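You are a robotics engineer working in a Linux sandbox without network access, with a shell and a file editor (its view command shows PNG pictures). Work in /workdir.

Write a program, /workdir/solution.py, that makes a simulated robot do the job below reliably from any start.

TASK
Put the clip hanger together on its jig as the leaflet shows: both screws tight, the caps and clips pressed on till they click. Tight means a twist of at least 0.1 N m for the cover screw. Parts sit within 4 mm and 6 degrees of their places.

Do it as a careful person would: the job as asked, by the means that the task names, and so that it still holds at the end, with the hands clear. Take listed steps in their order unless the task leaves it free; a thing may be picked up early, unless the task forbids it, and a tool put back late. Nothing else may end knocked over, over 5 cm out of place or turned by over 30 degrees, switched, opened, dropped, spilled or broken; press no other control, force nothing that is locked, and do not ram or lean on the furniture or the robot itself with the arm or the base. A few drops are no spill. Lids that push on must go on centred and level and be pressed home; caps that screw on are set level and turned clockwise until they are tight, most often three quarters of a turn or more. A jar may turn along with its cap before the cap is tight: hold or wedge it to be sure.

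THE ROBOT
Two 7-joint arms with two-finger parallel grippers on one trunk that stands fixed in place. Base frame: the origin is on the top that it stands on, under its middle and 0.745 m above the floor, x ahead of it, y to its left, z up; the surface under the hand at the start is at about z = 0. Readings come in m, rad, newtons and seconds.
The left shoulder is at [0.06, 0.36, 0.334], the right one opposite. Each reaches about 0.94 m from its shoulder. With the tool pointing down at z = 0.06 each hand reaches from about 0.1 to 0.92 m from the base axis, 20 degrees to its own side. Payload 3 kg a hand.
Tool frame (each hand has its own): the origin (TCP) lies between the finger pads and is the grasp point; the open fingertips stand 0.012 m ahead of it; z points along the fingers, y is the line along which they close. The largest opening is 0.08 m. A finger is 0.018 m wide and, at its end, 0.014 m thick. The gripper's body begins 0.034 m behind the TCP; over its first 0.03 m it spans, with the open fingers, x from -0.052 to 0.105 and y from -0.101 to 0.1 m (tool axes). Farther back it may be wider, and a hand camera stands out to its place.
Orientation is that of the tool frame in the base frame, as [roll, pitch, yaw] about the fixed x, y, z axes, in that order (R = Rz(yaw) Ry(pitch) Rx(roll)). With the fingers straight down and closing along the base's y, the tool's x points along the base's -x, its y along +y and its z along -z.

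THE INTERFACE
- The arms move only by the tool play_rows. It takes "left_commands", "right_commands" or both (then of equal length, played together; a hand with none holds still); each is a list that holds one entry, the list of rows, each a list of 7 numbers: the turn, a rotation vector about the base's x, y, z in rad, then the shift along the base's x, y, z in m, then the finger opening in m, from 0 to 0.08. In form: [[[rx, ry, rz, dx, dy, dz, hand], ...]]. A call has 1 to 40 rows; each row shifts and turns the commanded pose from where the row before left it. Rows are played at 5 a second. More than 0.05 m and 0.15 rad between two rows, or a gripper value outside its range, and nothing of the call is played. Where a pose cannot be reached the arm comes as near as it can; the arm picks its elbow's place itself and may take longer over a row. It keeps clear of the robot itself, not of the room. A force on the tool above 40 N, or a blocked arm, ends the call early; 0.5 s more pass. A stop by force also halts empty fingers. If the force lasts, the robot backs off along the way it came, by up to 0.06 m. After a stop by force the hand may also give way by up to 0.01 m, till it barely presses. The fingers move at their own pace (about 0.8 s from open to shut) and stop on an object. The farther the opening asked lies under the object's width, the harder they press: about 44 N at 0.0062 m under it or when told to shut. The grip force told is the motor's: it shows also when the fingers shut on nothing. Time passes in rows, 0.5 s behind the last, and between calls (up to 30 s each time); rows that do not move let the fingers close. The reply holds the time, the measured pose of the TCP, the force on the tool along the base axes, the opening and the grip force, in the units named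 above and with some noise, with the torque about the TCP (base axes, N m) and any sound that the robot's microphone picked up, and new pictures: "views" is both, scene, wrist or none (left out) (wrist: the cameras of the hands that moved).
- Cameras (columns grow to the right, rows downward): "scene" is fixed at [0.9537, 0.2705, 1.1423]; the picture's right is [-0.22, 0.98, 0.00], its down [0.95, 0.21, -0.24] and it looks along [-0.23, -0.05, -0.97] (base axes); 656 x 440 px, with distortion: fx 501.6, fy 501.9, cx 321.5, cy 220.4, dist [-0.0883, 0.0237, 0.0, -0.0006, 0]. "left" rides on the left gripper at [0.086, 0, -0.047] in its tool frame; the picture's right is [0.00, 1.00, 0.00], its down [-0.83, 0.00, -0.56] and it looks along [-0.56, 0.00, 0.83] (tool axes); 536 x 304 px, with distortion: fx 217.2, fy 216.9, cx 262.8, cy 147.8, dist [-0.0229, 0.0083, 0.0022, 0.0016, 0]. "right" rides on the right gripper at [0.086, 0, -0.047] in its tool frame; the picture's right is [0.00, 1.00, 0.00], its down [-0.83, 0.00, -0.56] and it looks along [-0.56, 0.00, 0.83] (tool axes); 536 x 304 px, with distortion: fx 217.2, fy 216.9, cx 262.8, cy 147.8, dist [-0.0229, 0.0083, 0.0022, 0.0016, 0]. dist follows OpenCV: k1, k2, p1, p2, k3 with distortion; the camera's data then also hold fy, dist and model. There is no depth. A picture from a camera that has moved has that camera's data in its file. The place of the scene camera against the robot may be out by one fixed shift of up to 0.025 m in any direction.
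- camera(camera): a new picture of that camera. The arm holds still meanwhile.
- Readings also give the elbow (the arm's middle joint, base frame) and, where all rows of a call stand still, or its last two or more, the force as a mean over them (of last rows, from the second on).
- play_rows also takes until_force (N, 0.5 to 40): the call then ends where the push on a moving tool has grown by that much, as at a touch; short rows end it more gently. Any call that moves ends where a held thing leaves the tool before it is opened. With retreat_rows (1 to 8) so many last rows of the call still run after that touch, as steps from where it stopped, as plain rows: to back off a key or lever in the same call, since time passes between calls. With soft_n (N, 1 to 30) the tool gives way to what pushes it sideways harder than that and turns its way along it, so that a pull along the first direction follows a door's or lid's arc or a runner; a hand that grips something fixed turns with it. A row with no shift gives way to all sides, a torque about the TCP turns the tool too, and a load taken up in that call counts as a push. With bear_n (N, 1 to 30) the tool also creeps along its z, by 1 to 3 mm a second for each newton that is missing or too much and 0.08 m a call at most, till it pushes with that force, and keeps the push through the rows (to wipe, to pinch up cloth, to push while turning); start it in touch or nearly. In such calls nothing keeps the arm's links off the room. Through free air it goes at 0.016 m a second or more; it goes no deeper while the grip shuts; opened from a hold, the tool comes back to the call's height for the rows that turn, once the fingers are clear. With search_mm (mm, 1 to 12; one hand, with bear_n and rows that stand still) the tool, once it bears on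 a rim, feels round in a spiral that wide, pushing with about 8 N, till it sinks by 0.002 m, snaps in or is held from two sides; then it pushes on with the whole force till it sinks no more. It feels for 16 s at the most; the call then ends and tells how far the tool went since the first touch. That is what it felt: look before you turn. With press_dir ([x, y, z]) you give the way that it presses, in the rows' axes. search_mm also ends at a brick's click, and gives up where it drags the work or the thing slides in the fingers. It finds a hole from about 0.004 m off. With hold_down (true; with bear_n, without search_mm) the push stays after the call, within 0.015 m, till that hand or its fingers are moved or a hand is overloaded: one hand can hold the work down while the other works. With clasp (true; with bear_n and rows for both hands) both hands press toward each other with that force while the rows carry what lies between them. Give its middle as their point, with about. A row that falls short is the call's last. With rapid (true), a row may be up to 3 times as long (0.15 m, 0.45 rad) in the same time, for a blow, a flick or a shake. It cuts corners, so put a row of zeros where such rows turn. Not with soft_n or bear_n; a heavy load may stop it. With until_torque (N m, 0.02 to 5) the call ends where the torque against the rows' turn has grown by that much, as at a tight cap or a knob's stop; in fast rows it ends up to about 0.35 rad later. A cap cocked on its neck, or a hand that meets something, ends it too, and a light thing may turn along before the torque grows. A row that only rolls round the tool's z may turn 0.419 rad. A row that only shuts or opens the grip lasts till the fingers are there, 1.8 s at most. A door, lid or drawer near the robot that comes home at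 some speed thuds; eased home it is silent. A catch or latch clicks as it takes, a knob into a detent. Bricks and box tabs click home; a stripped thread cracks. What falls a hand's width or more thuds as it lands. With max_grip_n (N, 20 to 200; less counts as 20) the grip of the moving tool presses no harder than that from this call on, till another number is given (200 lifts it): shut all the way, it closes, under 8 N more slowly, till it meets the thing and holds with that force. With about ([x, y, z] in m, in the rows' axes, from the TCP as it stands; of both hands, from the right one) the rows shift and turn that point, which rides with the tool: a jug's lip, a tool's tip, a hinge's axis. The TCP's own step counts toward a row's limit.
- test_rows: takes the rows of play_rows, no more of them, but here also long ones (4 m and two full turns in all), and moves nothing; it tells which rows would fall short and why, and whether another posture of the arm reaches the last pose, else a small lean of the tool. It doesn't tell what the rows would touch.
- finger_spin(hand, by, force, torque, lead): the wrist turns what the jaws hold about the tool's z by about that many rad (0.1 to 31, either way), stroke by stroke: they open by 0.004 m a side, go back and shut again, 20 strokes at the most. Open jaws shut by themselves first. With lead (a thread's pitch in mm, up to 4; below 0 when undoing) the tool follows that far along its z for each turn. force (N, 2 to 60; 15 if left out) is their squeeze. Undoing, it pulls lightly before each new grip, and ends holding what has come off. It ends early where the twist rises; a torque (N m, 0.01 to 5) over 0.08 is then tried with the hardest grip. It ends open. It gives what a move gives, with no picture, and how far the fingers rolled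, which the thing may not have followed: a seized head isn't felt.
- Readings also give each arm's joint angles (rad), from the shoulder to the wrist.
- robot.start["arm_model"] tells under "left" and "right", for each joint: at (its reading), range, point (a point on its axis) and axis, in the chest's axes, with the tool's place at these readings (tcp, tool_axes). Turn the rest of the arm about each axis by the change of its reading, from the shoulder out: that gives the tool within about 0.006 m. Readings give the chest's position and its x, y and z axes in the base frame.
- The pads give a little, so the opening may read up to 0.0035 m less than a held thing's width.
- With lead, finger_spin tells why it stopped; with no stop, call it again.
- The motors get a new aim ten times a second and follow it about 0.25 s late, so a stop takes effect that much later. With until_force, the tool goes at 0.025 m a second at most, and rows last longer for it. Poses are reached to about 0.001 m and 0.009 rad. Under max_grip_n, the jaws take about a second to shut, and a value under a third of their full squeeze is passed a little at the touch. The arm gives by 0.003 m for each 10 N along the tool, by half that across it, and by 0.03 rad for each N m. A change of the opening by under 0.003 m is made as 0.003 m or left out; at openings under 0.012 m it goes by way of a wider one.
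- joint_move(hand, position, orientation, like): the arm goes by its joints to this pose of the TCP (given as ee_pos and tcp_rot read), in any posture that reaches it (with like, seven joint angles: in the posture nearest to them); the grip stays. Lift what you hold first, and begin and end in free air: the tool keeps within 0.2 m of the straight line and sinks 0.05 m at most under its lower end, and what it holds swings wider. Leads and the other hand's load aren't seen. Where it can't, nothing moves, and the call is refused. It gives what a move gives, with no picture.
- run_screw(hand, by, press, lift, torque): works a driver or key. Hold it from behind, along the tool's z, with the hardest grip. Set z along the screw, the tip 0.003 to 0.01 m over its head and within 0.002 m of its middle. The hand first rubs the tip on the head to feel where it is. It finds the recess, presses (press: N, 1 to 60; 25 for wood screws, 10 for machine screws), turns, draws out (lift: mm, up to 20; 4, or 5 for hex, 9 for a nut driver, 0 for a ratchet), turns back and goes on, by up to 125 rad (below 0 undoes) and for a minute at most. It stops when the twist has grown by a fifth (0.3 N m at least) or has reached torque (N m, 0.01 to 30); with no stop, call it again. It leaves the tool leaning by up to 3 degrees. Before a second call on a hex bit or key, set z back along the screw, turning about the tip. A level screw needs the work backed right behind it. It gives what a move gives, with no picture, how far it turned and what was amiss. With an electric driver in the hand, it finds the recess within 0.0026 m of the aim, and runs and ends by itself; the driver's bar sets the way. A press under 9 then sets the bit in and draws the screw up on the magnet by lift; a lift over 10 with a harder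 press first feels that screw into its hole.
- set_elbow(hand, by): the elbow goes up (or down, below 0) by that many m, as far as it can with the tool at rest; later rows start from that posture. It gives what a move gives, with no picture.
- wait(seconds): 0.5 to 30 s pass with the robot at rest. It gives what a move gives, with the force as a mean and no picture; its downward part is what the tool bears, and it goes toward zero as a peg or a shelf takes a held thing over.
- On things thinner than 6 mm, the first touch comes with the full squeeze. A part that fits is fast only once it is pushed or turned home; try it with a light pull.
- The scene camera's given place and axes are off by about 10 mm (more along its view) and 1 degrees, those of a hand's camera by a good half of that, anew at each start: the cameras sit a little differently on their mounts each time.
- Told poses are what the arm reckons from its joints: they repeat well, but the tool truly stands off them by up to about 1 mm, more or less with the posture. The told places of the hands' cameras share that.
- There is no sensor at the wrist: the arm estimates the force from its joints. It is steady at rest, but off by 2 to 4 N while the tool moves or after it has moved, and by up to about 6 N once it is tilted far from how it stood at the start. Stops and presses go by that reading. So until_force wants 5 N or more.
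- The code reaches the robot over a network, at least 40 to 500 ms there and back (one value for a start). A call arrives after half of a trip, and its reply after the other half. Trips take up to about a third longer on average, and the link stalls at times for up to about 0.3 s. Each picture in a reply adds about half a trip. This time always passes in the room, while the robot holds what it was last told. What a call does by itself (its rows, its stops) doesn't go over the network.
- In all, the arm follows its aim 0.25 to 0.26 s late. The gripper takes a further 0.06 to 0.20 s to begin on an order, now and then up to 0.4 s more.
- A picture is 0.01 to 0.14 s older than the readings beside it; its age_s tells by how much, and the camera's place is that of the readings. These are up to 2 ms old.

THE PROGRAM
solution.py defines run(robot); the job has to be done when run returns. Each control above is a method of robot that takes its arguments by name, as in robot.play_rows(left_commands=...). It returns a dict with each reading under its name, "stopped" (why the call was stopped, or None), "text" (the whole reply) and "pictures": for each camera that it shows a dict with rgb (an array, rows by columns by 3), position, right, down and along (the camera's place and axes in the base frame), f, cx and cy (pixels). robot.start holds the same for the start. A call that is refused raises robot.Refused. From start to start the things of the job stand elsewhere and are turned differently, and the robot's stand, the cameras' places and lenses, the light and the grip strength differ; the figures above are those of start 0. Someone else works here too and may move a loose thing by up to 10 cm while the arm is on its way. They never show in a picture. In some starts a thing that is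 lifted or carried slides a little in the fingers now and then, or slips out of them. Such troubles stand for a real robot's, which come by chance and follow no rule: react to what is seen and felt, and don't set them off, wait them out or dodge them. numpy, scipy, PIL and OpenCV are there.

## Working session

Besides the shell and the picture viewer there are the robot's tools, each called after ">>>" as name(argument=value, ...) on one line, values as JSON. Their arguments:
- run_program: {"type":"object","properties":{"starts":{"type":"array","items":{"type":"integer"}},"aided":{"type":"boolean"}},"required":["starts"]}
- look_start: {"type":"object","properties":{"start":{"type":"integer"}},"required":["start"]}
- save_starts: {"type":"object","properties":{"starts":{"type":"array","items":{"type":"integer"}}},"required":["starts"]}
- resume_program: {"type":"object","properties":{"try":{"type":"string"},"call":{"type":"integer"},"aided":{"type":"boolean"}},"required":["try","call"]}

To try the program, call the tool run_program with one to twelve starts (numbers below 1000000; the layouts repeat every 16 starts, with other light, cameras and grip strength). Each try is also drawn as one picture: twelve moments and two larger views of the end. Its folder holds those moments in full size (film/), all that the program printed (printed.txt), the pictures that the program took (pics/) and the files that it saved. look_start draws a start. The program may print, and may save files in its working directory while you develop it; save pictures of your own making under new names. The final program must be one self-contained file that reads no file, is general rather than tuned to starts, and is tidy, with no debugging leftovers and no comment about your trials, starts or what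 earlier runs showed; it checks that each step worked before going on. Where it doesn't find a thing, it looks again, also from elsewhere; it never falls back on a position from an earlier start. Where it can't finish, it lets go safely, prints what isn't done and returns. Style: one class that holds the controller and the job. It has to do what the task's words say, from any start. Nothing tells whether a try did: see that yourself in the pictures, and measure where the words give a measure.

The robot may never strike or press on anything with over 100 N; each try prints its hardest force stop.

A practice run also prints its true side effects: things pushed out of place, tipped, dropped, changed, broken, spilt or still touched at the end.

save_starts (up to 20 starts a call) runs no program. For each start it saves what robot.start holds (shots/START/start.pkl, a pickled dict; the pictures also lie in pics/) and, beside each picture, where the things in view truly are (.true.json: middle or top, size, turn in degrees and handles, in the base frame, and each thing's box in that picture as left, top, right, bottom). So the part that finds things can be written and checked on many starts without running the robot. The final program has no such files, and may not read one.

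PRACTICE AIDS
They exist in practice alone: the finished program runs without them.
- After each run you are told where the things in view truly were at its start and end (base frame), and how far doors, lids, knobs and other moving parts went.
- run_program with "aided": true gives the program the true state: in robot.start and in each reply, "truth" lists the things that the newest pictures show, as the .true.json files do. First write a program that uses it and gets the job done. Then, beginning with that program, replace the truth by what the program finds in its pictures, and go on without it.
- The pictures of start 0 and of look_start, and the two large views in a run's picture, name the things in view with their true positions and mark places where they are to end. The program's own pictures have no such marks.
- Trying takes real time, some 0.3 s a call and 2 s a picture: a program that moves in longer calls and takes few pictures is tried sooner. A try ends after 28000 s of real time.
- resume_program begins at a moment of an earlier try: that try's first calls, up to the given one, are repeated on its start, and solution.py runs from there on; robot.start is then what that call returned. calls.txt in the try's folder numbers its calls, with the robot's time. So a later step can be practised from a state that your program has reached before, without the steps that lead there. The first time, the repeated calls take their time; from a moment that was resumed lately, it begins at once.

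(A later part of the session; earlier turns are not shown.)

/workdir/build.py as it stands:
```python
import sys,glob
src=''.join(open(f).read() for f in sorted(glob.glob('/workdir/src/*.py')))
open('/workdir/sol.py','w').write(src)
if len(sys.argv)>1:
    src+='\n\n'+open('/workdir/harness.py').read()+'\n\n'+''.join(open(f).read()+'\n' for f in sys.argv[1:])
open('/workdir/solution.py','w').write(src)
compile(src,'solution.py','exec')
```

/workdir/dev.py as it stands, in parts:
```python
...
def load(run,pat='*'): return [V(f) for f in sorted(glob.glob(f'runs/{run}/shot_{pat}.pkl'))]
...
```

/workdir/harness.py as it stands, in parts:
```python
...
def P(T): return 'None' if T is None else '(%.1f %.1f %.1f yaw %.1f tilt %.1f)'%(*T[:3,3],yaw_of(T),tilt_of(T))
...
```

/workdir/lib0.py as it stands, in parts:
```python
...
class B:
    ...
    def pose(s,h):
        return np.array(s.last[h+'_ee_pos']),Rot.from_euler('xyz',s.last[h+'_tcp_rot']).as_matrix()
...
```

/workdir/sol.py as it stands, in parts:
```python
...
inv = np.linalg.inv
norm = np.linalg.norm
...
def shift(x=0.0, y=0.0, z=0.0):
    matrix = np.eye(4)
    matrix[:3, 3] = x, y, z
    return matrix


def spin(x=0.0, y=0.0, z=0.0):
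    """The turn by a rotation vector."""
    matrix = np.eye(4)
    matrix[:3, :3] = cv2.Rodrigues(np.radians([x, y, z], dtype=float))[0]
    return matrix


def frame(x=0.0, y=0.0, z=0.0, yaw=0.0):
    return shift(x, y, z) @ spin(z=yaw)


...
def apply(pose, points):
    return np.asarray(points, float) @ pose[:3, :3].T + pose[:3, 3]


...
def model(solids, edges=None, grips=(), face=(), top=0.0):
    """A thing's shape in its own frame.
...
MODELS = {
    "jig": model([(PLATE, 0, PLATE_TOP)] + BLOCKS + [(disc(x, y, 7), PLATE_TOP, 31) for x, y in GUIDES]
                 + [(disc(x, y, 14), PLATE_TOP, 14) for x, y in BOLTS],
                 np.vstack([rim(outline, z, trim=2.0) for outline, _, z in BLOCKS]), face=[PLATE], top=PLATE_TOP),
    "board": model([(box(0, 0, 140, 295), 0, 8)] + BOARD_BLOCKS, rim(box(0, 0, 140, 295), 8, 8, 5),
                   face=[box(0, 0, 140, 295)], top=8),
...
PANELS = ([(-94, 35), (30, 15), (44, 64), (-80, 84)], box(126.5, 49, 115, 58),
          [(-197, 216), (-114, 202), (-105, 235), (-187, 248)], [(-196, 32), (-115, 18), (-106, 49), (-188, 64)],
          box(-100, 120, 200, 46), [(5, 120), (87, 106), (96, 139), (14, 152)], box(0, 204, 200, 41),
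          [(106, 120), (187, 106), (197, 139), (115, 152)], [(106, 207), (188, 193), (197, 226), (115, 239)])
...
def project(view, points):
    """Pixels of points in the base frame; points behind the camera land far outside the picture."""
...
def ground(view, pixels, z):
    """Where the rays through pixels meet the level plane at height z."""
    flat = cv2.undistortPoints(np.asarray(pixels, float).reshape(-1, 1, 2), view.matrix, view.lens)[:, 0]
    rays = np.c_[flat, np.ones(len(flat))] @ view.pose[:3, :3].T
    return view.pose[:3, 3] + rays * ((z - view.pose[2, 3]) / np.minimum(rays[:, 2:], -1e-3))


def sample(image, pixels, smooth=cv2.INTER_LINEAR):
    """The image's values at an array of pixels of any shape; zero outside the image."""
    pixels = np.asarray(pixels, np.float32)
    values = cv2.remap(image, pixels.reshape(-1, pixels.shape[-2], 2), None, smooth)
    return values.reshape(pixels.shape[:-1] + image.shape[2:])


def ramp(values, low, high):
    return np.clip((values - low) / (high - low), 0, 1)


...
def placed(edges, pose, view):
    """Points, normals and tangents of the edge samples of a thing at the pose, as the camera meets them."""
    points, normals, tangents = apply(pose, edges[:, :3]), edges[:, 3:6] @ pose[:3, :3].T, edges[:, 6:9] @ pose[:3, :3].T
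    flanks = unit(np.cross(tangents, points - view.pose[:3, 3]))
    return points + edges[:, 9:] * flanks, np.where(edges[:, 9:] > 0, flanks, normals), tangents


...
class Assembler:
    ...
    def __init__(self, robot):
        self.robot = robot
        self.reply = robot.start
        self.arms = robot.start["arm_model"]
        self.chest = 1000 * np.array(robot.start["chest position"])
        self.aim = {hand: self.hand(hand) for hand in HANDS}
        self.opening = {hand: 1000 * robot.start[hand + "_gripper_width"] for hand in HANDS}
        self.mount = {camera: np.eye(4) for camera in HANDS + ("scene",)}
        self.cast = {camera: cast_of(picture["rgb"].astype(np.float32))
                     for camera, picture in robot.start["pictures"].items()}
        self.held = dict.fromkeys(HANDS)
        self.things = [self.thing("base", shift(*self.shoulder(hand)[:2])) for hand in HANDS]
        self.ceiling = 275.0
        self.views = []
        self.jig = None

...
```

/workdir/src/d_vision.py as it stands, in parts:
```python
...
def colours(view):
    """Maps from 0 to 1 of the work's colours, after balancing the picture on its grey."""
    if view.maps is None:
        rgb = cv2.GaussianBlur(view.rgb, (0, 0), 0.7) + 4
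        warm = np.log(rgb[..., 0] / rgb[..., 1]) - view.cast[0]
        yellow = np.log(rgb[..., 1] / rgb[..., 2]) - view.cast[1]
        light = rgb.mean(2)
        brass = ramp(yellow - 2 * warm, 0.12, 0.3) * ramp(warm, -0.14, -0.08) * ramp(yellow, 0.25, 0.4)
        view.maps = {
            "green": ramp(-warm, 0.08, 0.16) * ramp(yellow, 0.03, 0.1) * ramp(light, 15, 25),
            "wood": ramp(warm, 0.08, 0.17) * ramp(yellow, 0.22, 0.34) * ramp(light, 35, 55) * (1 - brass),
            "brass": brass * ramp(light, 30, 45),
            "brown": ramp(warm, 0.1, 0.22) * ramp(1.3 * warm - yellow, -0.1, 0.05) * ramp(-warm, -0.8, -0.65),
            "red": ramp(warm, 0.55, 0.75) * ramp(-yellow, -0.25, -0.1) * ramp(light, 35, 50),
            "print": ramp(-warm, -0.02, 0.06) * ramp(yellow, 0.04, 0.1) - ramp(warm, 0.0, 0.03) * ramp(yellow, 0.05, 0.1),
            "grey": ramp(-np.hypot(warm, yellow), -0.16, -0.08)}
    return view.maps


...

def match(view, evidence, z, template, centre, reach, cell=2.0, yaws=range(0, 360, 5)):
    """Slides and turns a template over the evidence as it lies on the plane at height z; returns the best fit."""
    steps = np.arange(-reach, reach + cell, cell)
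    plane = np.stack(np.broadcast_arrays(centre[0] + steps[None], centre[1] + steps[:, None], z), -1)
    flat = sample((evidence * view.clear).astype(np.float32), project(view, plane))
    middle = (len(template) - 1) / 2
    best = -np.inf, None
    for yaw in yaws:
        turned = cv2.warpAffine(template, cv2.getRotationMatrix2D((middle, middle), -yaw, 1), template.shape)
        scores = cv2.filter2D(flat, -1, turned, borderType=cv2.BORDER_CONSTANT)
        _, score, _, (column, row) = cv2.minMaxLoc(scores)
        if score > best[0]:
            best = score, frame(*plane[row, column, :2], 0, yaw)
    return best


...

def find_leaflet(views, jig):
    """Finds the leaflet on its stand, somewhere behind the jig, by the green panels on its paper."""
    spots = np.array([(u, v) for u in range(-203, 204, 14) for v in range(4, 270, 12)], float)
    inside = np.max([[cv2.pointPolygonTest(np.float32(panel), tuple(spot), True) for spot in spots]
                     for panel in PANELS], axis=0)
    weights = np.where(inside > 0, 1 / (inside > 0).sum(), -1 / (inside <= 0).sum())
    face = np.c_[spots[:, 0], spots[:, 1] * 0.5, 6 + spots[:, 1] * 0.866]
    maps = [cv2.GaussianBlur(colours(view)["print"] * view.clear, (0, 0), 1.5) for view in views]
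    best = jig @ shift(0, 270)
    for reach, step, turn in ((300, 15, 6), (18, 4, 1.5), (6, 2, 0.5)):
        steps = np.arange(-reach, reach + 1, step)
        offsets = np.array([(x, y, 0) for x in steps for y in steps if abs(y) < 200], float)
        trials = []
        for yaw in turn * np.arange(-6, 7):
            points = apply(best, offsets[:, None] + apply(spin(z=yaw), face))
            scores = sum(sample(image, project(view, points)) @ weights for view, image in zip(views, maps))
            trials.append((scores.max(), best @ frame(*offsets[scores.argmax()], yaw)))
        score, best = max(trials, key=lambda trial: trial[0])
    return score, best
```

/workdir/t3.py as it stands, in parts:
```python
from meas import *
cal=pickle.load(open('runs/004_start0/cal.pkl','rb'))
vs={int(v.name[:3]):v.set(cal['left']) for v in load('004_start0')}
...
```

>>> run_program(starts=[25,22,27,19,23,29], aided=true)

```text
start 25: the program ran to its end; ended at 226 s after 90 calls; force stops 0; side effects: none; picture: runs/009_start25/film.png
truly, at the start (base frame, m): pinned yoke middle [0.461, -0.384, 0.02], turned 164.0 degrees; brass hook middle [0.294, -0.452, 0.01], turned -35.0 degrees; left hanger arm middle [0.437, -0.232, 0.017], turned 153.0 degrees; right hanger arm middle [0.475, 0.269, 0.017], turned 11.0 degrees; yoke cover middle [0.312, -0.34, 0.021], turned 164.0 degrees; cranked trouser bar middle [0.413, 0.386, 0.008], turned 179.0 degrees; cover screw middle [0.374, -0.428, 0.012], turned 42.0 degrees; cover screw middle [0.567, -0.337, 0.004], turned -158.0 degrees; domed cap middle [0.54, 0.103, 0.008], turned 58.0 degrees; trouser clip middle [0.47, 0.557, 0.007], turned 165.0 degrees; domed cap middle [0.279, 0.542,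 0.008], turned 73.0 degrees; fittings board middle [0.38, -0.401, 0.009], turned 74.0 degrees; leaflet middle [0.194, -0.058, 0.133], turned 90.0 degrees
truly, at the end (base frame, m): pinned yoke middle [0.461, -0.384, 0.02], turned 164.0 degrees; brass hook middle [0.294, -0.452, 0.01], turned -35.0 degrees; left hanger arm middle [0.437, -0.232, 0.017], turned 153.0 degrees; right hanger arm middle [0.475, 0.269, 0.017], turned 11.0 degrees; yoke cover middle [0.312, -0.34, 0.021], turned 164.0 degrees; cranked trouser bar middle [0.413, 0.386, 0.008], turned 179.0 degrees; cover screw middle [0.374, -0.428, 0.012], turned 42.0 degrees; cover screw middle [0.567, -0.337, 0.004], turned -158.0 degrees; domed cap middle [0.54, 0.103, 0.008], turned 58.0 degrees; trouser clip middle [0.47, 0.557, 0.007], turned 165.0 degrees; domed cap middle [0.279, 0.542, 0.008], turned 73.0 degrees; fittings board middle [0.38, -0.401, 0.009], turned 74.0 degrees; stubby screwdriver middle [0.209, 0.469, 0.052], turned -61.0 degrees; screwdriver stand middle [0.208, 0.471, 0.019], turned 123.0 degrees
0.75 0.69 (420.0 16.5 0.0 yaw 90.0 tilt 0.0)
left [ 3.49 -2.66  6.58  0.09  0.07 -0.23] (416.2 20.4 0.0 yaw 91.0 tilt 0.0) 0.23
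right [ 2.12 -0.13  9.46  0.32 -0.07  0.27] (414.0 20.1 0.0 yaw 90.3 tilt 0.0) 0.27
time 226.4

start 22: the program crashed; ended at 2 s after 1 calls; force stops 0; side effects: none; picture: runs/009_start22/film.png
truly, at the start (base frame, m): pinned yoke middle [0.67, -0.174, 0.02], turned 177.0 degrees; brass hook middle [0.415, -0.261, 0.01], turned 121.0 degrees; left hanger arm middle [0.73, -0.077, 0.017], turned 177.0 degrees; right hanger arm middle [0.697, 0.425, 0.017], turned 18.0 degrees; yoke cover middle [0.516, -0.165, 0.021], turned 177.0 degrees; cranked trouser bar middle [0.559, 0.531, 0.008], turned -179.0 degrees; cover screw middle [0.672, -0.365, 0.004], turned -49.0 degrees; cover screw middle [0.747, -0.219, 0.008], turned 15.0 degrees; domed cap middle [0.519, 0.094, 0.008], turned -150.0 degrees; trouser clip middle [0.698, 0.673, 0.007], turned -139.0 degrees; domed cap middle [0.555, 0.403, 0.008], turned 79.0 degrees; trouser clip middle [0.706, 0.592, 0.007], turned 80.0 degrees; leaflet middle [0.389, 0.185, 0.133], turned 90.0 degrees; fittings board middle [0.596, -0.21, 0.009], turned 87.0 degrees; stubby screwdriver middle [0.498, 0.632, 0.052], turned -96.0 degrees; screwdriver stand middle [0.498, 0.634, 0.019], turned 88.0 degrees
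truly, at the end (base frame, m): pinned yoke middle [0.67, -0.174, 0.02], turned 177.0 degrees; brass hook middle [0.415, -0.261, 0.01], turned 121.0 degrees; left hanger arm middle [0.73, -0.077, 0.017], turned 177.0 degrees; right hanger arm middle [0.697, 0.425, 0.017], turned 18.0 degrees; yoke cover middle [0.516, -0.165, 0.021], turned 177.0 degrees; cranked trouser bar middle [0.559, 0.531, 0.008], turned -179.0 degrees; cover screw middle [0.672, -0.365, 0.004], turned -49.0 degrees; cover screw middle [0.747, -0.219, 0.008], turned 15.0 degrees; domed cap middle [0.519, 0.094, 0.008], turned -150.0 degrees; trouser clip middle [0.698, 0.673, 0.007], turned -139.0 degrees; domed cap middle [0.555, 0.403, 0.008], turned 79.0 degrees; trouser clip middle [0.706, 0.592, 0.007], turned 80.0 degrees; leaflet middle [0.389, 0.185, 0.133], turned 90.0 degrees; fittings board middle [0.596, -0.21, 0.009], turned 87.0 degrees; stubby screwdriver middle [0.498, 0.632, 0.052], turned -96.0 degrees; screwdriver stand middle [0.498, 0.634, 0.019], turned 88.0 degrees
Traceback (most recent call last):
  File "solution.py", line 743, in run
    a.travel('right',park['right'])
    ~~~~~~~~^^^^^^^^^^^^^^^^^^^^^^^
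  File "solution.py", line 676, in travel
    return self.play(hand, poses, **options)
           ~~~~~~~~~^^^^^^^^^^^^^^^^^^^^^^^^
  File "solution.py", line 581, in play
    reply = self.call("play_rows", **{hand + "_commands": [rows]}, **options)
  File "solution.py", line 473, in call
    self.reply = getattr(self.robot, control)(**arguments)
                 ~~~~~~~~~~~~~~~~~~~~~~~~~~~~^^^^^^^^^^^^^
Refused: 0.0801 is not a number from 0 to 0.08

start 27: the program ran to its end; ended at 228 s after 90 calls; force stops 0; side effects: none; picture: runs/009_start27/film.png
truly, at the start (base frame, m): pinned yoke middle [0.76, -0.114, 0.019], turned 10.0 degrees; brass hook middle [0.734, -0.345, 0.005], turned 129.0 degrees; left hanger arm middle [0.848, 0.026, 0.017], turned -117.0 degrees; right hanger arm middle [0.744, 0.401, 0.017], turned 15.0 degrees; yoke cover middle [0.612, -0.15, 0.021], turned -179.0 degrees; cranked trouser bar middle [0.65, 0.544, 0.008], turned 179.0 degrees; cover screw middle [0.466, -0.245, 0.004], turned 80.0 degrees; cover screw middle [0.449, -0.086, 0.004], turned 36.0 degrees; domed cap middle [0.465, -0.046, 0.008], turned 2.0 degrees; trouser clip middle [0.816, 0.269, 0.007], turned 14.0 degrees; domed cap middle [0.468, 0.265, 0.008], turned -175.0 degrees; trouser clip middle [0.794, 0.6, 0.007], turned 83.0 degrees; leaflet middle [0.302, 0.179, 0.133], turned 95.0 degrees; fittings board middle [0.695, -0.189, 0.009], turned 91.0 degrees
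truly, at the end (base frame, m): pinned yoke middle [0.76, -0.114, 0.019], turned 10.0 degrees; brass hook middle [0.734, -0.345, 0.005], turned 129.0 degrees; left hanger arm middle [0.848, 0.026, 0.017], turned -117.0 degrees; right hanger arm middle [0.744, 0.401, 0.017], turned 15.0 degrees; yoke cover middle [0.612, -0.15, 0.021], turned -179.0 degrees; cranked trouser bar middle [0.65, 0.544, 0.008], turned 179.0 degrees; cover screw middle [0.466, -0.245, 0.004], turned 80.0 degrees; cover screw middle [0.449, -0.086, 0.004], turned 36.0 degrees; domed cap middle [0.465, -0.046, 0.008], turned 2.0 degrees; trouser clip middle [0.816, 0.269, 0.007], turned 14.0 degrees; domed cap middle [0.468, 0.265, 0.008], turned -175.0 degrees; trouser clip middle [0.794, 0.6, 0.007], turned 83.0 degrees; stubby screwdriver middle [0.639, 0.639, 0.052], turned -97.0 degrees; screwdriver stand middle [0.64, 0.641, 0.019], turned 87.0 degrees
0.78 0.75 (667.5 168.0 0.0 yaw 90.0 tilt 0.0)
left [-0.55 -2.04  1.76  0.13  0.35  0.1 ] (664.2 170.4 0.0 yaw 90.0 tilt 0.0) 0.19
right [-2.34 -2.16  0.33  0.55 -0.16  0.33] (665.3 169.4 0.0 yaw 89.6 tilt 0.0) 0.21
time 227.5

start 19: the program ran to its end; ended at 253 s after 89 calls; force stops 0; side effects: none; picture: runs/009_start19/film.png
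truly, at the start (base frame, m): pinned yoke middle [0.712, -0.198, 0.02], turned 167.0 degrees; brass hook middle [0.576, -0.331, 0.009], turned 143.0 degrees; left hanger arm middle [0.676, -0.074, 0.017], turned 157.0 degrees; right hanger arm middle [0.83, 0.252, 0.017], turned -73.0 degrees; yoke cover middle [0.561, -0.164, 0.021], turned 167.0 degrees; cranked trouser bar middle [0.8, 0.561, 0.008], turned 95.0 degrees; cover screw middle [0.827, -0.008, 0.004], turned -30.0 degrees; cover screw middle [0.771, -0.353, 0.004], turned 156.0 degrees; domed cap middle [0.828, -0.087, 0.008], turned -28.0 degrees; trouser clip middle [0.565, 0.453, 0.007], turned -178.0 degrees; domed cap middle [0.524, 0.508, 0.008], turned -52.0 degrees; trouser clip middle [0.59, 0.6, 0.007], turned 4.0 degrees; fittings board middle [0.633, -0.221, 0.009], turned 77.0 degrees; leaflet middle [0.368, 0.149, 0.133], turned 106.0 degrees; stubby screwdriver middle [0.417, 0.589, 0.052], turned -104.0 degrees
truly, at the end (base frame, m): pinned yoke middle [0.712, -0.198, 0.02], turned 167.0 degrees; brass hook middle [0.576, -0.331, 0.009], turned 143.0 degrees; left hanger arm middle [0.676, -0.074, 0.017], turned 157.0 degrees; right hanger arm middle [0.83, 0.252, 0.017], turned -73.0 degrees; yoke cover middle [0.561, -0.164, 0.021], turned 167.0 degrees; cranked trouser bar middle [0.8, 0.561, 0.008], turned 95.0 degrees; cover screw middle [0.827, -0.008, 0.004], turned -30.0 degrees; cover screw middle [0.771, -0.353, 0.004], turned 156.0 degrees; domed cap middle [0.828, -0.087, 0.008], turned -28.0 degrees; trouser clip middle [0.565, 0.453, 0.007], turned -178.0 degrees; domed cap middle [0.524, 0.508, 0.008], turned -52.0 degrees; trouser clip middle [0.59, 0.6, 0.007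], turned 4.0 degrees; stubby screwdriver middle [0.417, 0.589, 0.052], turned -104.0 degrees; screwdriver stand middle [0.418, 0.591, 0.019], turned 79.0 degrees
0.73 0.53 (662.5 174.0 0.0 yaw 90.0 tilt 0.0)
left [-3.13  2.3  -9.04  0.19 -0.03  0.22] (665.0 171.0 0.0 yaw 89.9 tilt 0.0) 0.2
right [-2.5   0.07  2.19  0.4  -0.07  0.69] (665.3 170.0 0.0 yaw 89.7 tilt 0.0) 0.2
time 253.0

start 23: the program ran to its end; ended at 242 s after 89 calls; force stops 0; side effects: none; picture: runs/009_start23/film.png
truly, at the start (base frame, m): pinned yoke middle [0.707, -0.36, 0.012], turned -149.0 degrees; brass hook middle [0.438, -0.097, 0.005], turned -159.0 degrees; left hanger arm middle [0.676, -0.073, 0.017], turned 158.0 degrees; right hanger arm middle [0.72, 0.417, 0.017], turned 27.0 degrees; yoke cover middle [0.574, -0.145, 0.021], turned 177.0 degrees; cranked trouser bar middle [0.655, 0.53, 0.008], turned -179.0 degrees; cover screw middle [0.839, -0.152, 0.004], turned 103.0 degrees; cover screw middle [0.843, 0.003, 0.004], turned -34.0 degrees; domed cap middle [0.526, 0.014, 0.008], turned 72.0 degrees; trouser clip middle [0.731, 0.628, 0.007], turned 31.0 degrees; domed cap middle [0.826, 0.202, 0.008], turned -17.0 degrees; trouser clip middle [0.567, 0.424, 0.007], turned -46.0 degrees; fittings board middle [0.654, -0.189, 0.009], turned 87.0 degrees; leaflet middle [0.307, 0.201, 0.133], turned 92.0 degrees; stubby screwdriver middle [0.618, 0.616, 0.052], turned -129.0 degrees
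truly, at the end (base frame, m): pinned yoke middle [0.707, -0.36, 0.012], turned -149.0 degrees; brass hook middle [0.438, -0.097, 0.005], turned -159.0 degrees; left hanger arm middle [0.676, -0.073, 0.017], turned 158.0 degrees; right hanger arm middle [0.72, 0.417, 0.017], turned 27.0 degrees; yoke cover middle [0.574, -0.145, 0.021], turned 177.0 degrees; cranked trouser bar middle [0.655, 0.53, 0.008], turned -179.0 degrees; cover screw middle [0.843, 0.003, 0.004], turned -34.0 degrees; domed cap middle [0.526, 0.014, 0.008], turned 72.0 degrees; trouser clip middle [0.731, 0.628, 0.007], turned 31.0 degrees; domed cap middle [0.826, 0.202, 0.008], turned -17.0 degrees; trouser clip middle [0.567, 0.424, 0.007], turned -46.0 degrees; stubby screwdriver middle [0.618, 0.616, 0.052], turned -129.0 degrees; screwdriver stand middle [0.62, 0.618, 0.019], turned 54.0 degrees
0.77 0.79 (651.0 172.5 0.0 yaw 90.0 tilt 0.0)
left [-5.29  9.07  4.96 -0.59  0.45 -0.37] (664.5 170.2 0.0 yaw 90.3 tilt 0.0) 0.18
right [ 3.21  0.16  0.82 -0.1  -0.19  0.2 ] (665.7 169.9 0.0 yaw 89.7 tilt 0.0) 0.25
time 242.4

start 29: the program ran to its end; ended at 224 s after 90 calls; force stops 0; side effects: none; picture: runs/009_start29/film.png
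truly, at the start (base frame, m): pinned yoke middle [0.834, -0.1, 0.012], turned -81.0 degrees; brass hook middle [0.679, -0.353, 0.005], turned 138.0 degrees; left hanger arm middle [0.628, -0.083, 0.017], turned 139.0 degrees; right hanger arm middle [0.818, 0.314, 0.017], turned 92.0 degrees; yoke cover middle [0.585, -0.165, 0.021], turned -180.0 degrees; cranked trouser bar middle [0.531, 0.521, 0.008], turned 176.0 degrees; cover screw middle [0.858, -0.227, 0.004], turned 48.0 degrees; cover screw middle [0.823, 0.146, 0.004], turned 113.0 degrees; domed cap middle [0.467, 0.07, 0.008], turned -127.0 degrees; trouser clip middle [0.763, 0.575, 0.007], turned 49.0 degrees; domed cap middle [0.45, 0.162, 0.008], turned -21.0 degrees; trouser clip middle [0.672, 0.672, 0.007], turned 24.0 degrees; fittings board middle [0.667, -0.205, 0.009], turned 90.0 degrees; leaflet middle [0.305, 0.227, 0.133], turned 93.0 degrees; stubby screwdriver middle [0.566, 0.637, 0.052], turned -89.0 degrees; screwdriver stand middle [0.566, 0.64, 0.019], turned 95.0 degrees
truly, at the end (base frame, m): pinned yoke middle [0.834, -0.1, 0.012], turned -81.0 degrees; brass hook middle [0.679, -0.353, 0.005], turned 138.0 degrees; left hanger arm middle [0.628, -0.083, 0.017], turned 139.0 degrees; right hanger arm middle [0.818, 0.314, 0.017], turned 92.0 degrees; yoke cover middle [0.585, -0.165, 0.021], turned -180.0 degrees; cranked trouser bar middle [0.531, 0.521, 0.008], turned 176.0 degrees; cover screw middle [0.858, -0.227, 0.004], turned 48.0 degrees; cover screw middle [0.823, 0.146, 0.004], turned 113.0 degrees; trouser clip middle [0.763, 0.575, 0.007], turned 49.0 degrees; domed cap middle [0.45, 0.162, 0.008], turned -21.0 degrees; trouser clip middle [0.672, 0.672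, 0.007], turned 24.0 degrees; stubby screwdriver middle [0.566, 0.637, 0.052], turned -89.0 degrees; screwdriver stand middle [0.566, 0.64, 0.019], turned 95.0 degrees
0.73 0.54 (661.0 172.5 0.0 yaw 90.0 tilt 0.0)
left [ -5.39   1.19 -11.39  -0.62   0.22   0.72] (665.7 170.7 0.0 yaw 89.2 tilt 0.0) 0.25
right [ 8.34 -0.9   9.7  -0.28 -0.43  0.37] (666.1 168.8 0.0 yaw 89.3 tilt 0.0) 0.24
time 224.4
```

```bash
ls /workdir/runs
```

```text
002_start0
003_start0
004_start0
005_start0
006_start0
007_start9
008_start16
008_start18
009_start19
009_start22
009_start23
009_start25
009_start27
009_start29
```

```bash
cd /workdir && sed -i 's/self.opening = {hand: 1000 \* robot.start\[hand + "_gripper_width"\] for hand in HANDS}/self.opening = dict.fromkeys(HANDS, WIDE)/' src/e_robot.py
cat > dv.py <<'E'
import pickle,glob,sys,time,os
exec(open('/workdir/sol.py').read())
exec('def P'+open('/workdir/harness.py').read().split('def P',1)[1])
def rundir(r):
    r=str(r)
    if '_' in r: a,b=r.split('_'); return glob.glob(f'/workdir/runs/{int(a):03d}_start{b}')[0]
    return sorted(glob.glob(f'/workdir/runs/{int(r):03d}_*'))[0]
def lv(f,mount=None):
    d=pickle.load(open(f,'rb')); v=SimpleNamespace(**d); v.raw=v.rgb; v.rgb=v.rgb.astype(np.float32); v.clear=v.clear.astype(np.float32); v.maps=None; v.name=f.split('view_')[-1][:-4]
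    if mount: v.pose=v.told@mount[v.camera]
    return v
def views(r,pat='*',cal=True):
    d=rundir(r); m=pickle.load(open(d+'/cal.pkl','rb'))[1] if cal and os.path.exists(d+'/cal.pkl') else None
    return [lv(f,m) for f in sorted(glob.glob(f'{d}/view_{pat}.pkl'))]
def seen(r): return pickle.load(open(rundir(r)+'/seen.pkl','rb'))
def jigof(r): return pickle.load(open(rundir(r)+'/cal.pkl','rb'))[0]
SURVEYS=['8_16','8_18','9_19','9_23','9_25','9_27','9_29']
def label(im,t): 
    im=np.ascontiguousarray(np.clip(im,0,255).astype(np.uint8)); cv2.putText(im,str(t),(3,14),0,0.45,(255,0,255),1); return im
def draw(v,kind,T,sc=1,col=(255,0,255),im=None,edges=None):
    if im is None: im=cv2.resize(v.raw,None,fx=sc,fy=sc,interpolation=cv2.INTER_CUBIC)
    for p in project(v,placed(MODELS[kind].edges if edges is None else edges,T,v)[0]): cv2.circle(im,tuple(np.int32(np.clip(((p+.5)*sc-.5)*8,-1e6,1e6))),4,col,-1,cv2.LINE_AA,3)
    return im
def crop(v,im,point,w,h,sc=1):
    c=(project(v,np.array(point,float)[None])[0]+.5)*sc
    return cv2.warpAffine(im,np.float32([[1,0,round(w/2-c[0])],[0,1,round(h/2-c[1])]]),(w,h))
def sheet(f,ims,cols,sc=1):
    ims=[cv2.resize(np.clip(i,0,255).astype(np.uint8),None,fx=sc,fy=sc,interpolation=cv2.INTER_CUBIC if sc>=1 else cv2.INTER_AREA) for i in ims]
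    h=max(i.shape[0] for i in ims);w=max(i.shape[1] for i in ims);W=np.zeros((-(-len(ims)//cols)*h,cols*w,3),np.uint8)
    for k,i in enumerate(ims): W[k//cols*h:k//cols*h+i.shape[0],k%cols*w:k%cols*w+i.shape[1]]=i
    cv2.imwrite(f,W[:,:,::-1])
if __name__=='__main__' and sys.argv[0].endswith('dv.py'):
    r=sys.argv[1]; cols=int(sys.argv[2]); sc=float(sys.argv[3])
    vs=[v for q in r.split(',') for p in sys.argv[4:] for v in views(q,p)]
    sheet('/workdir/v/a.png',[label(v.raw.copy(),v.name) for v in vs],cols,sc)
E
python3 build.py; python3 dv.py 9_29,9_25 3 1 '*find' '*high' '*leaf' '012*'
```

```text
(no output)
```

View /workdir/v/a.png

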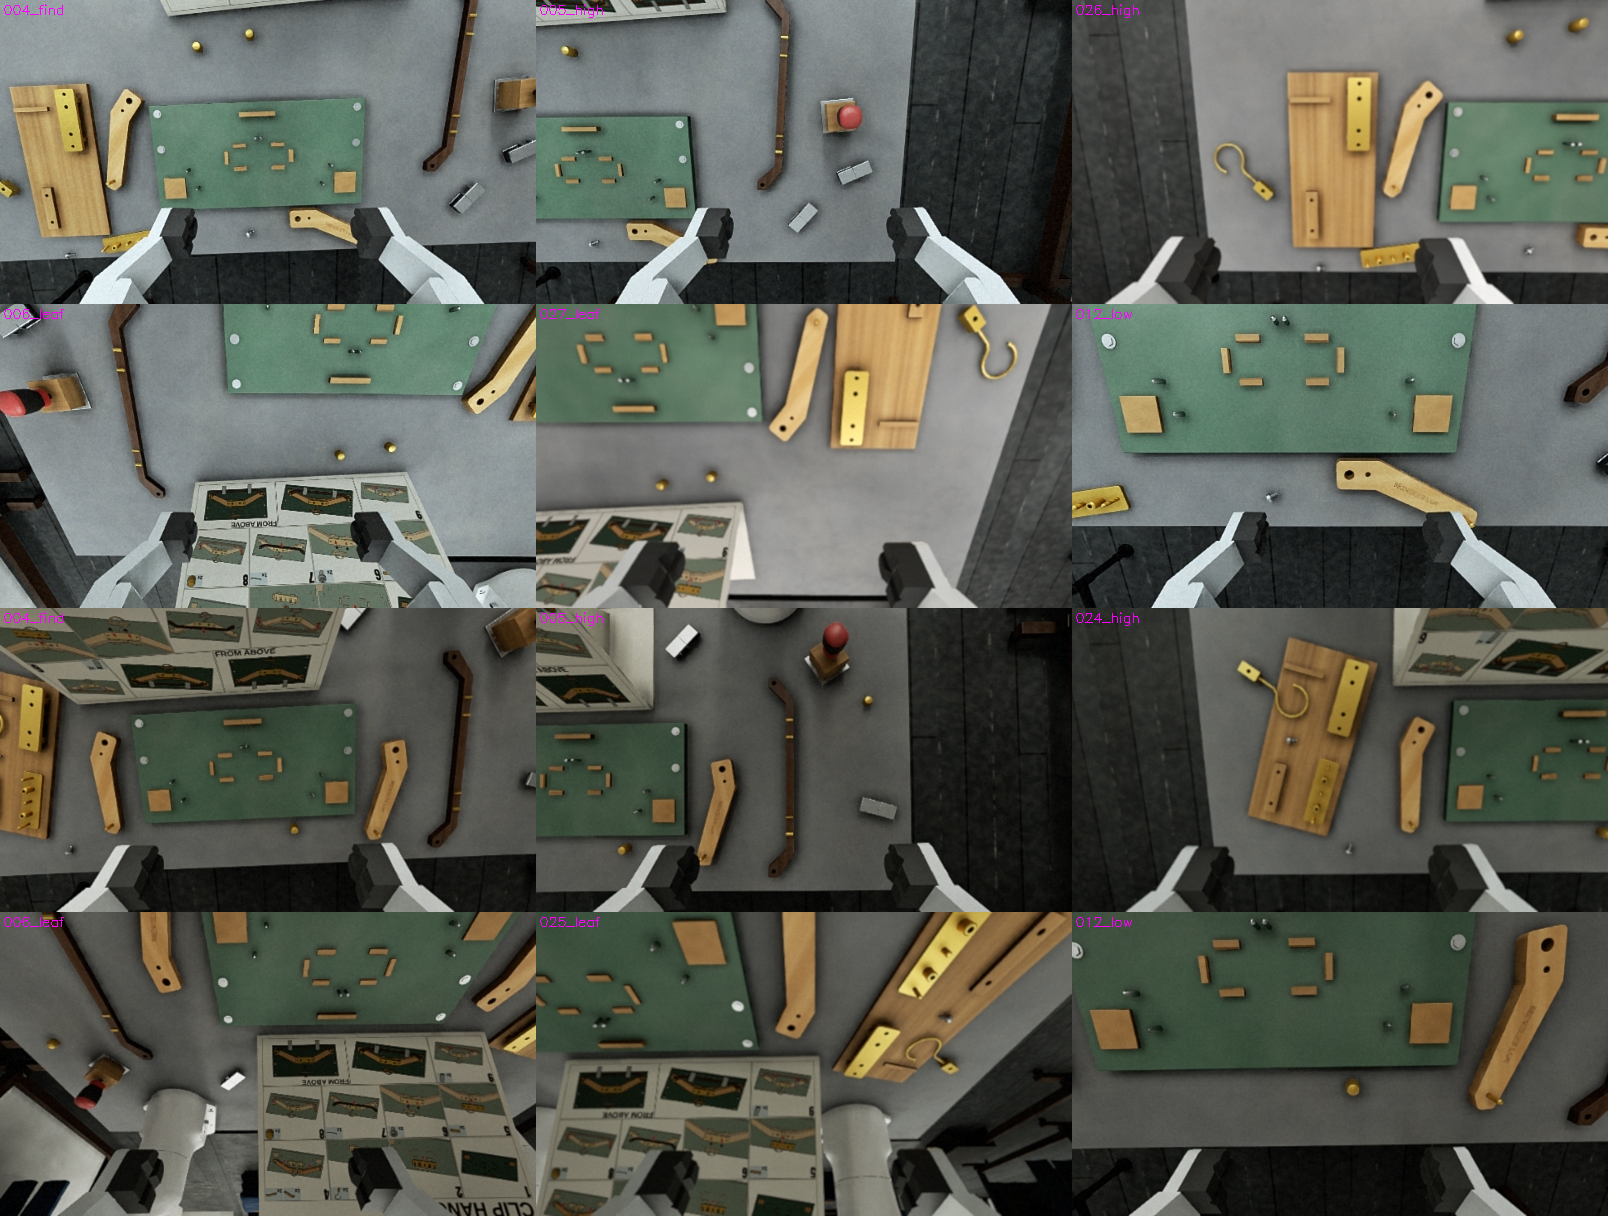

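```bash
cd /workdir && python3 - <<'E'
s=open('src/d_vision.py').read()
a=s.index('def find_leaflet')
s=s[:a]+'''def find_leaflet(views, jig):
    """Finds the leaflet on its stand, somewhere behind the jig, by the green panels on its paper."""
    spots = np.array([(u, v) for u in range(-203, 204, 14) for v in range(4, 270, 12)], float)
    inside = np.any([[cv2.pointPolygonTest(np.float32(panel), tuple(spot), False) > 0 for spot in spots]
                     for panel in PANELS], axis=0)
    weights = np.where(inside, 1 / inside.sum(), -1 / (~inside).sum())
    face = np.c_[spots[:, 0], spots[:, 1] * 0.5, 6 + spots[:, 1] * 0.866]
    maps = [cv2.GaussianBlur(blanked(view, colours(view)["print"] * view.clear, jig, MODELS["jig"], 15), (0, 0), 1.5)
            for view in views]
    best = jig @ shift(0, 270)
    for reach, step, turn in ((360, 12, 6), (18, 4, 1.5), (6, 2, 0.5)):
        steps = np.arange(-reach, reach + 1, step)
        offsets = np.array([(x, y, 0) for x in steps for y in steps if abs(y) < 200], float)
        trials = []
        for yaw in turn * np.arange(-6, 7):
            points = apply(best, offsets[:, None] + apply(spin(z=yaw), face))
            scores = sum(sample(image, project(view, points)) @ weights for view, image in zip(views, maps))
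            trials.append((scores.max(), best @ frame(*offsets[scores.argmax()], yaw)))
        score, best = max(trials, key=lambda trial: trial[0])
    return score, best
'''
s=s.replace('''"print": ramp(-warm, -0.02, 0.06) * ramp(yellow, 0.04, 0.1) - ramp(warm, 0.0, 0.03) * ramp(yellow, 0.05, 0.1),''','''"print": ramp(-warm, 0.0, 0.06) * ramp(yellow, 0.04, 0.1),''')
s=s.replace('''def match(view''','''def blanked(view, image, pose, model, margin=0.0):
    """The image with zeros where the thing is, and for about margin mm around it."""
    shadow = np.zeros(image.shape, np.uint8)
    grown = int(2 * margin * view.matrix[0, 0] / norm(apply(pose, model.middle) - view.pose[:3, 3]))
    for outline, low, high in model.solids:
        pixels = project(view, apply(pose, [(x, y, z) for x, y in outline for z in (low, high)]))
        pixels = pixels[pixels[:, 0] > -9e3]
        if len(pixels) > 2:
            hull = cv2.convexHull(pixels.round().astype(np.int32))
            cv2.fillConvexPoly(shadow, hull, 1)
            cv2.polylines(shadow, [hull], True, 1, min(grown, 60) + 1)
    return image * (1 - shadow)


def match(view''')
open('src/d_vision.py','w').write(s)
E
python3 build.py; cat > t1.py <<'E'
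exec(open('dv.py').read())
for r in SURVEYS:
    tr=[T for k,T,p,t in seen(r) if k=='leaflet'][0]
    for cal in (False,True):
        vs=views(r,'*find',cal)+views(r,'00?_high',cal)+views(r,'00?_leaf',cal)
        t=time.time(); s,T=find_leaflet(vs,jigof(r)); print(r,cal,round(s,2),P(inv(tr)@T),round(time.time()-t,1))
    tr=[T for k,T,p,t in seen(r) if k=='screwdriver'][0]
    for v in vs:
        m=colours(v)['red']*v.clear; n,l,st,c=cv2.connectedComponentsWithStats((m>0.5).astype(np.uint8))
        print('    ',v.name,[(int(st[i,4]),(ground(v,c[i],88)[0,:2]-tr[:2,3]).round().tolist()) for i in range(1,n) if st[i,4]>25])
E
python3 t1.py
```

```text
8_16 False 0.27 (9.2 -6.6 -0.5 yaw -0.5 tilt 0.0) 3.3
8_16 True 0.27 (1.3 -3.2 -0.5 yaw -0.5 tilt 0.0) 3.1
     004_find []
     005_high [(422, [0.0, 6.0])]
     006_leaf [(400, [-2.0, 11.0])]
8_18 False 0.25 (2.3 -0.9 -0.5 yaw -1.5 tilt 0.0) 3.3
8_18 True 0.26 (-1.3 -0.6 -0.5 yaw -0.0 tilt 0.0) 3.2
     004_find []
     005_high [(350, [2.0, 4.0])]
     006_leaf [(107, [-3.0, -5.0]), (38, [4.0, -45.0])]
9_19 False 0.58 (0.2 -5.8 -0.5 yaw -0.6 tilt 0.0) 3.3
9_19 True 0.63 (-1.3 -1.7 -0.5 yaw -1.1 tilt 0.0) 2.9
     004_find []
     005_high [(315, [2.0, 5.0])]
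     006_leaf [(258, [-1.0, 10.0])]
9_23 False 0.3 (-4.0 -15.3 -0.5 yaw -0.7 tilt 0.0) 3.1
9_23 True 0.3 (-1.6 -1.4 -0.5 yaw -0.2 tilt 0.0) 3.2
     004_find []
     005_high [(413, [3.0, 5.0])]
     006_leaf []
9_25 False 0.71 (-1.8 -3.6 -0.5 yaw 1.0 tilt 0.0) 3.4
9_25 True 0.73 (-1.8 -5.6 -0.5 yaw 0.5 tilt 0.0) 2.8
     004_find []
     005_high [(260, [-4.0, 3.0])]
     006_leaf [(92, [-14.0, 13.0])]
9_27 False 0.19 (3.2 4.7 -0.5 yaw 1.0 tilt 0.0) 3.0
9_27 True 0.2 (1.4 -0.1 -0.5 yaw 0.5 tilt 0.0) 2.9
     004_find []
     005_high [(381, [0.0, 6.0])]
     006_leaf [(29, [-7.0, -42.0])]
9_29 False 0.27 (-3.0 -11.9 -0.5 yaw -0.8 tilt 0.0) 2.9
9_29 True 0.32 (4.4 -2.0 -0.5 yaw -0.3 tilt 0.0) 2.8
     004_find []
     005_high [(314, [4.0, 6.0])]
     006_leaf [(374, [6.0, 5.0])]
```

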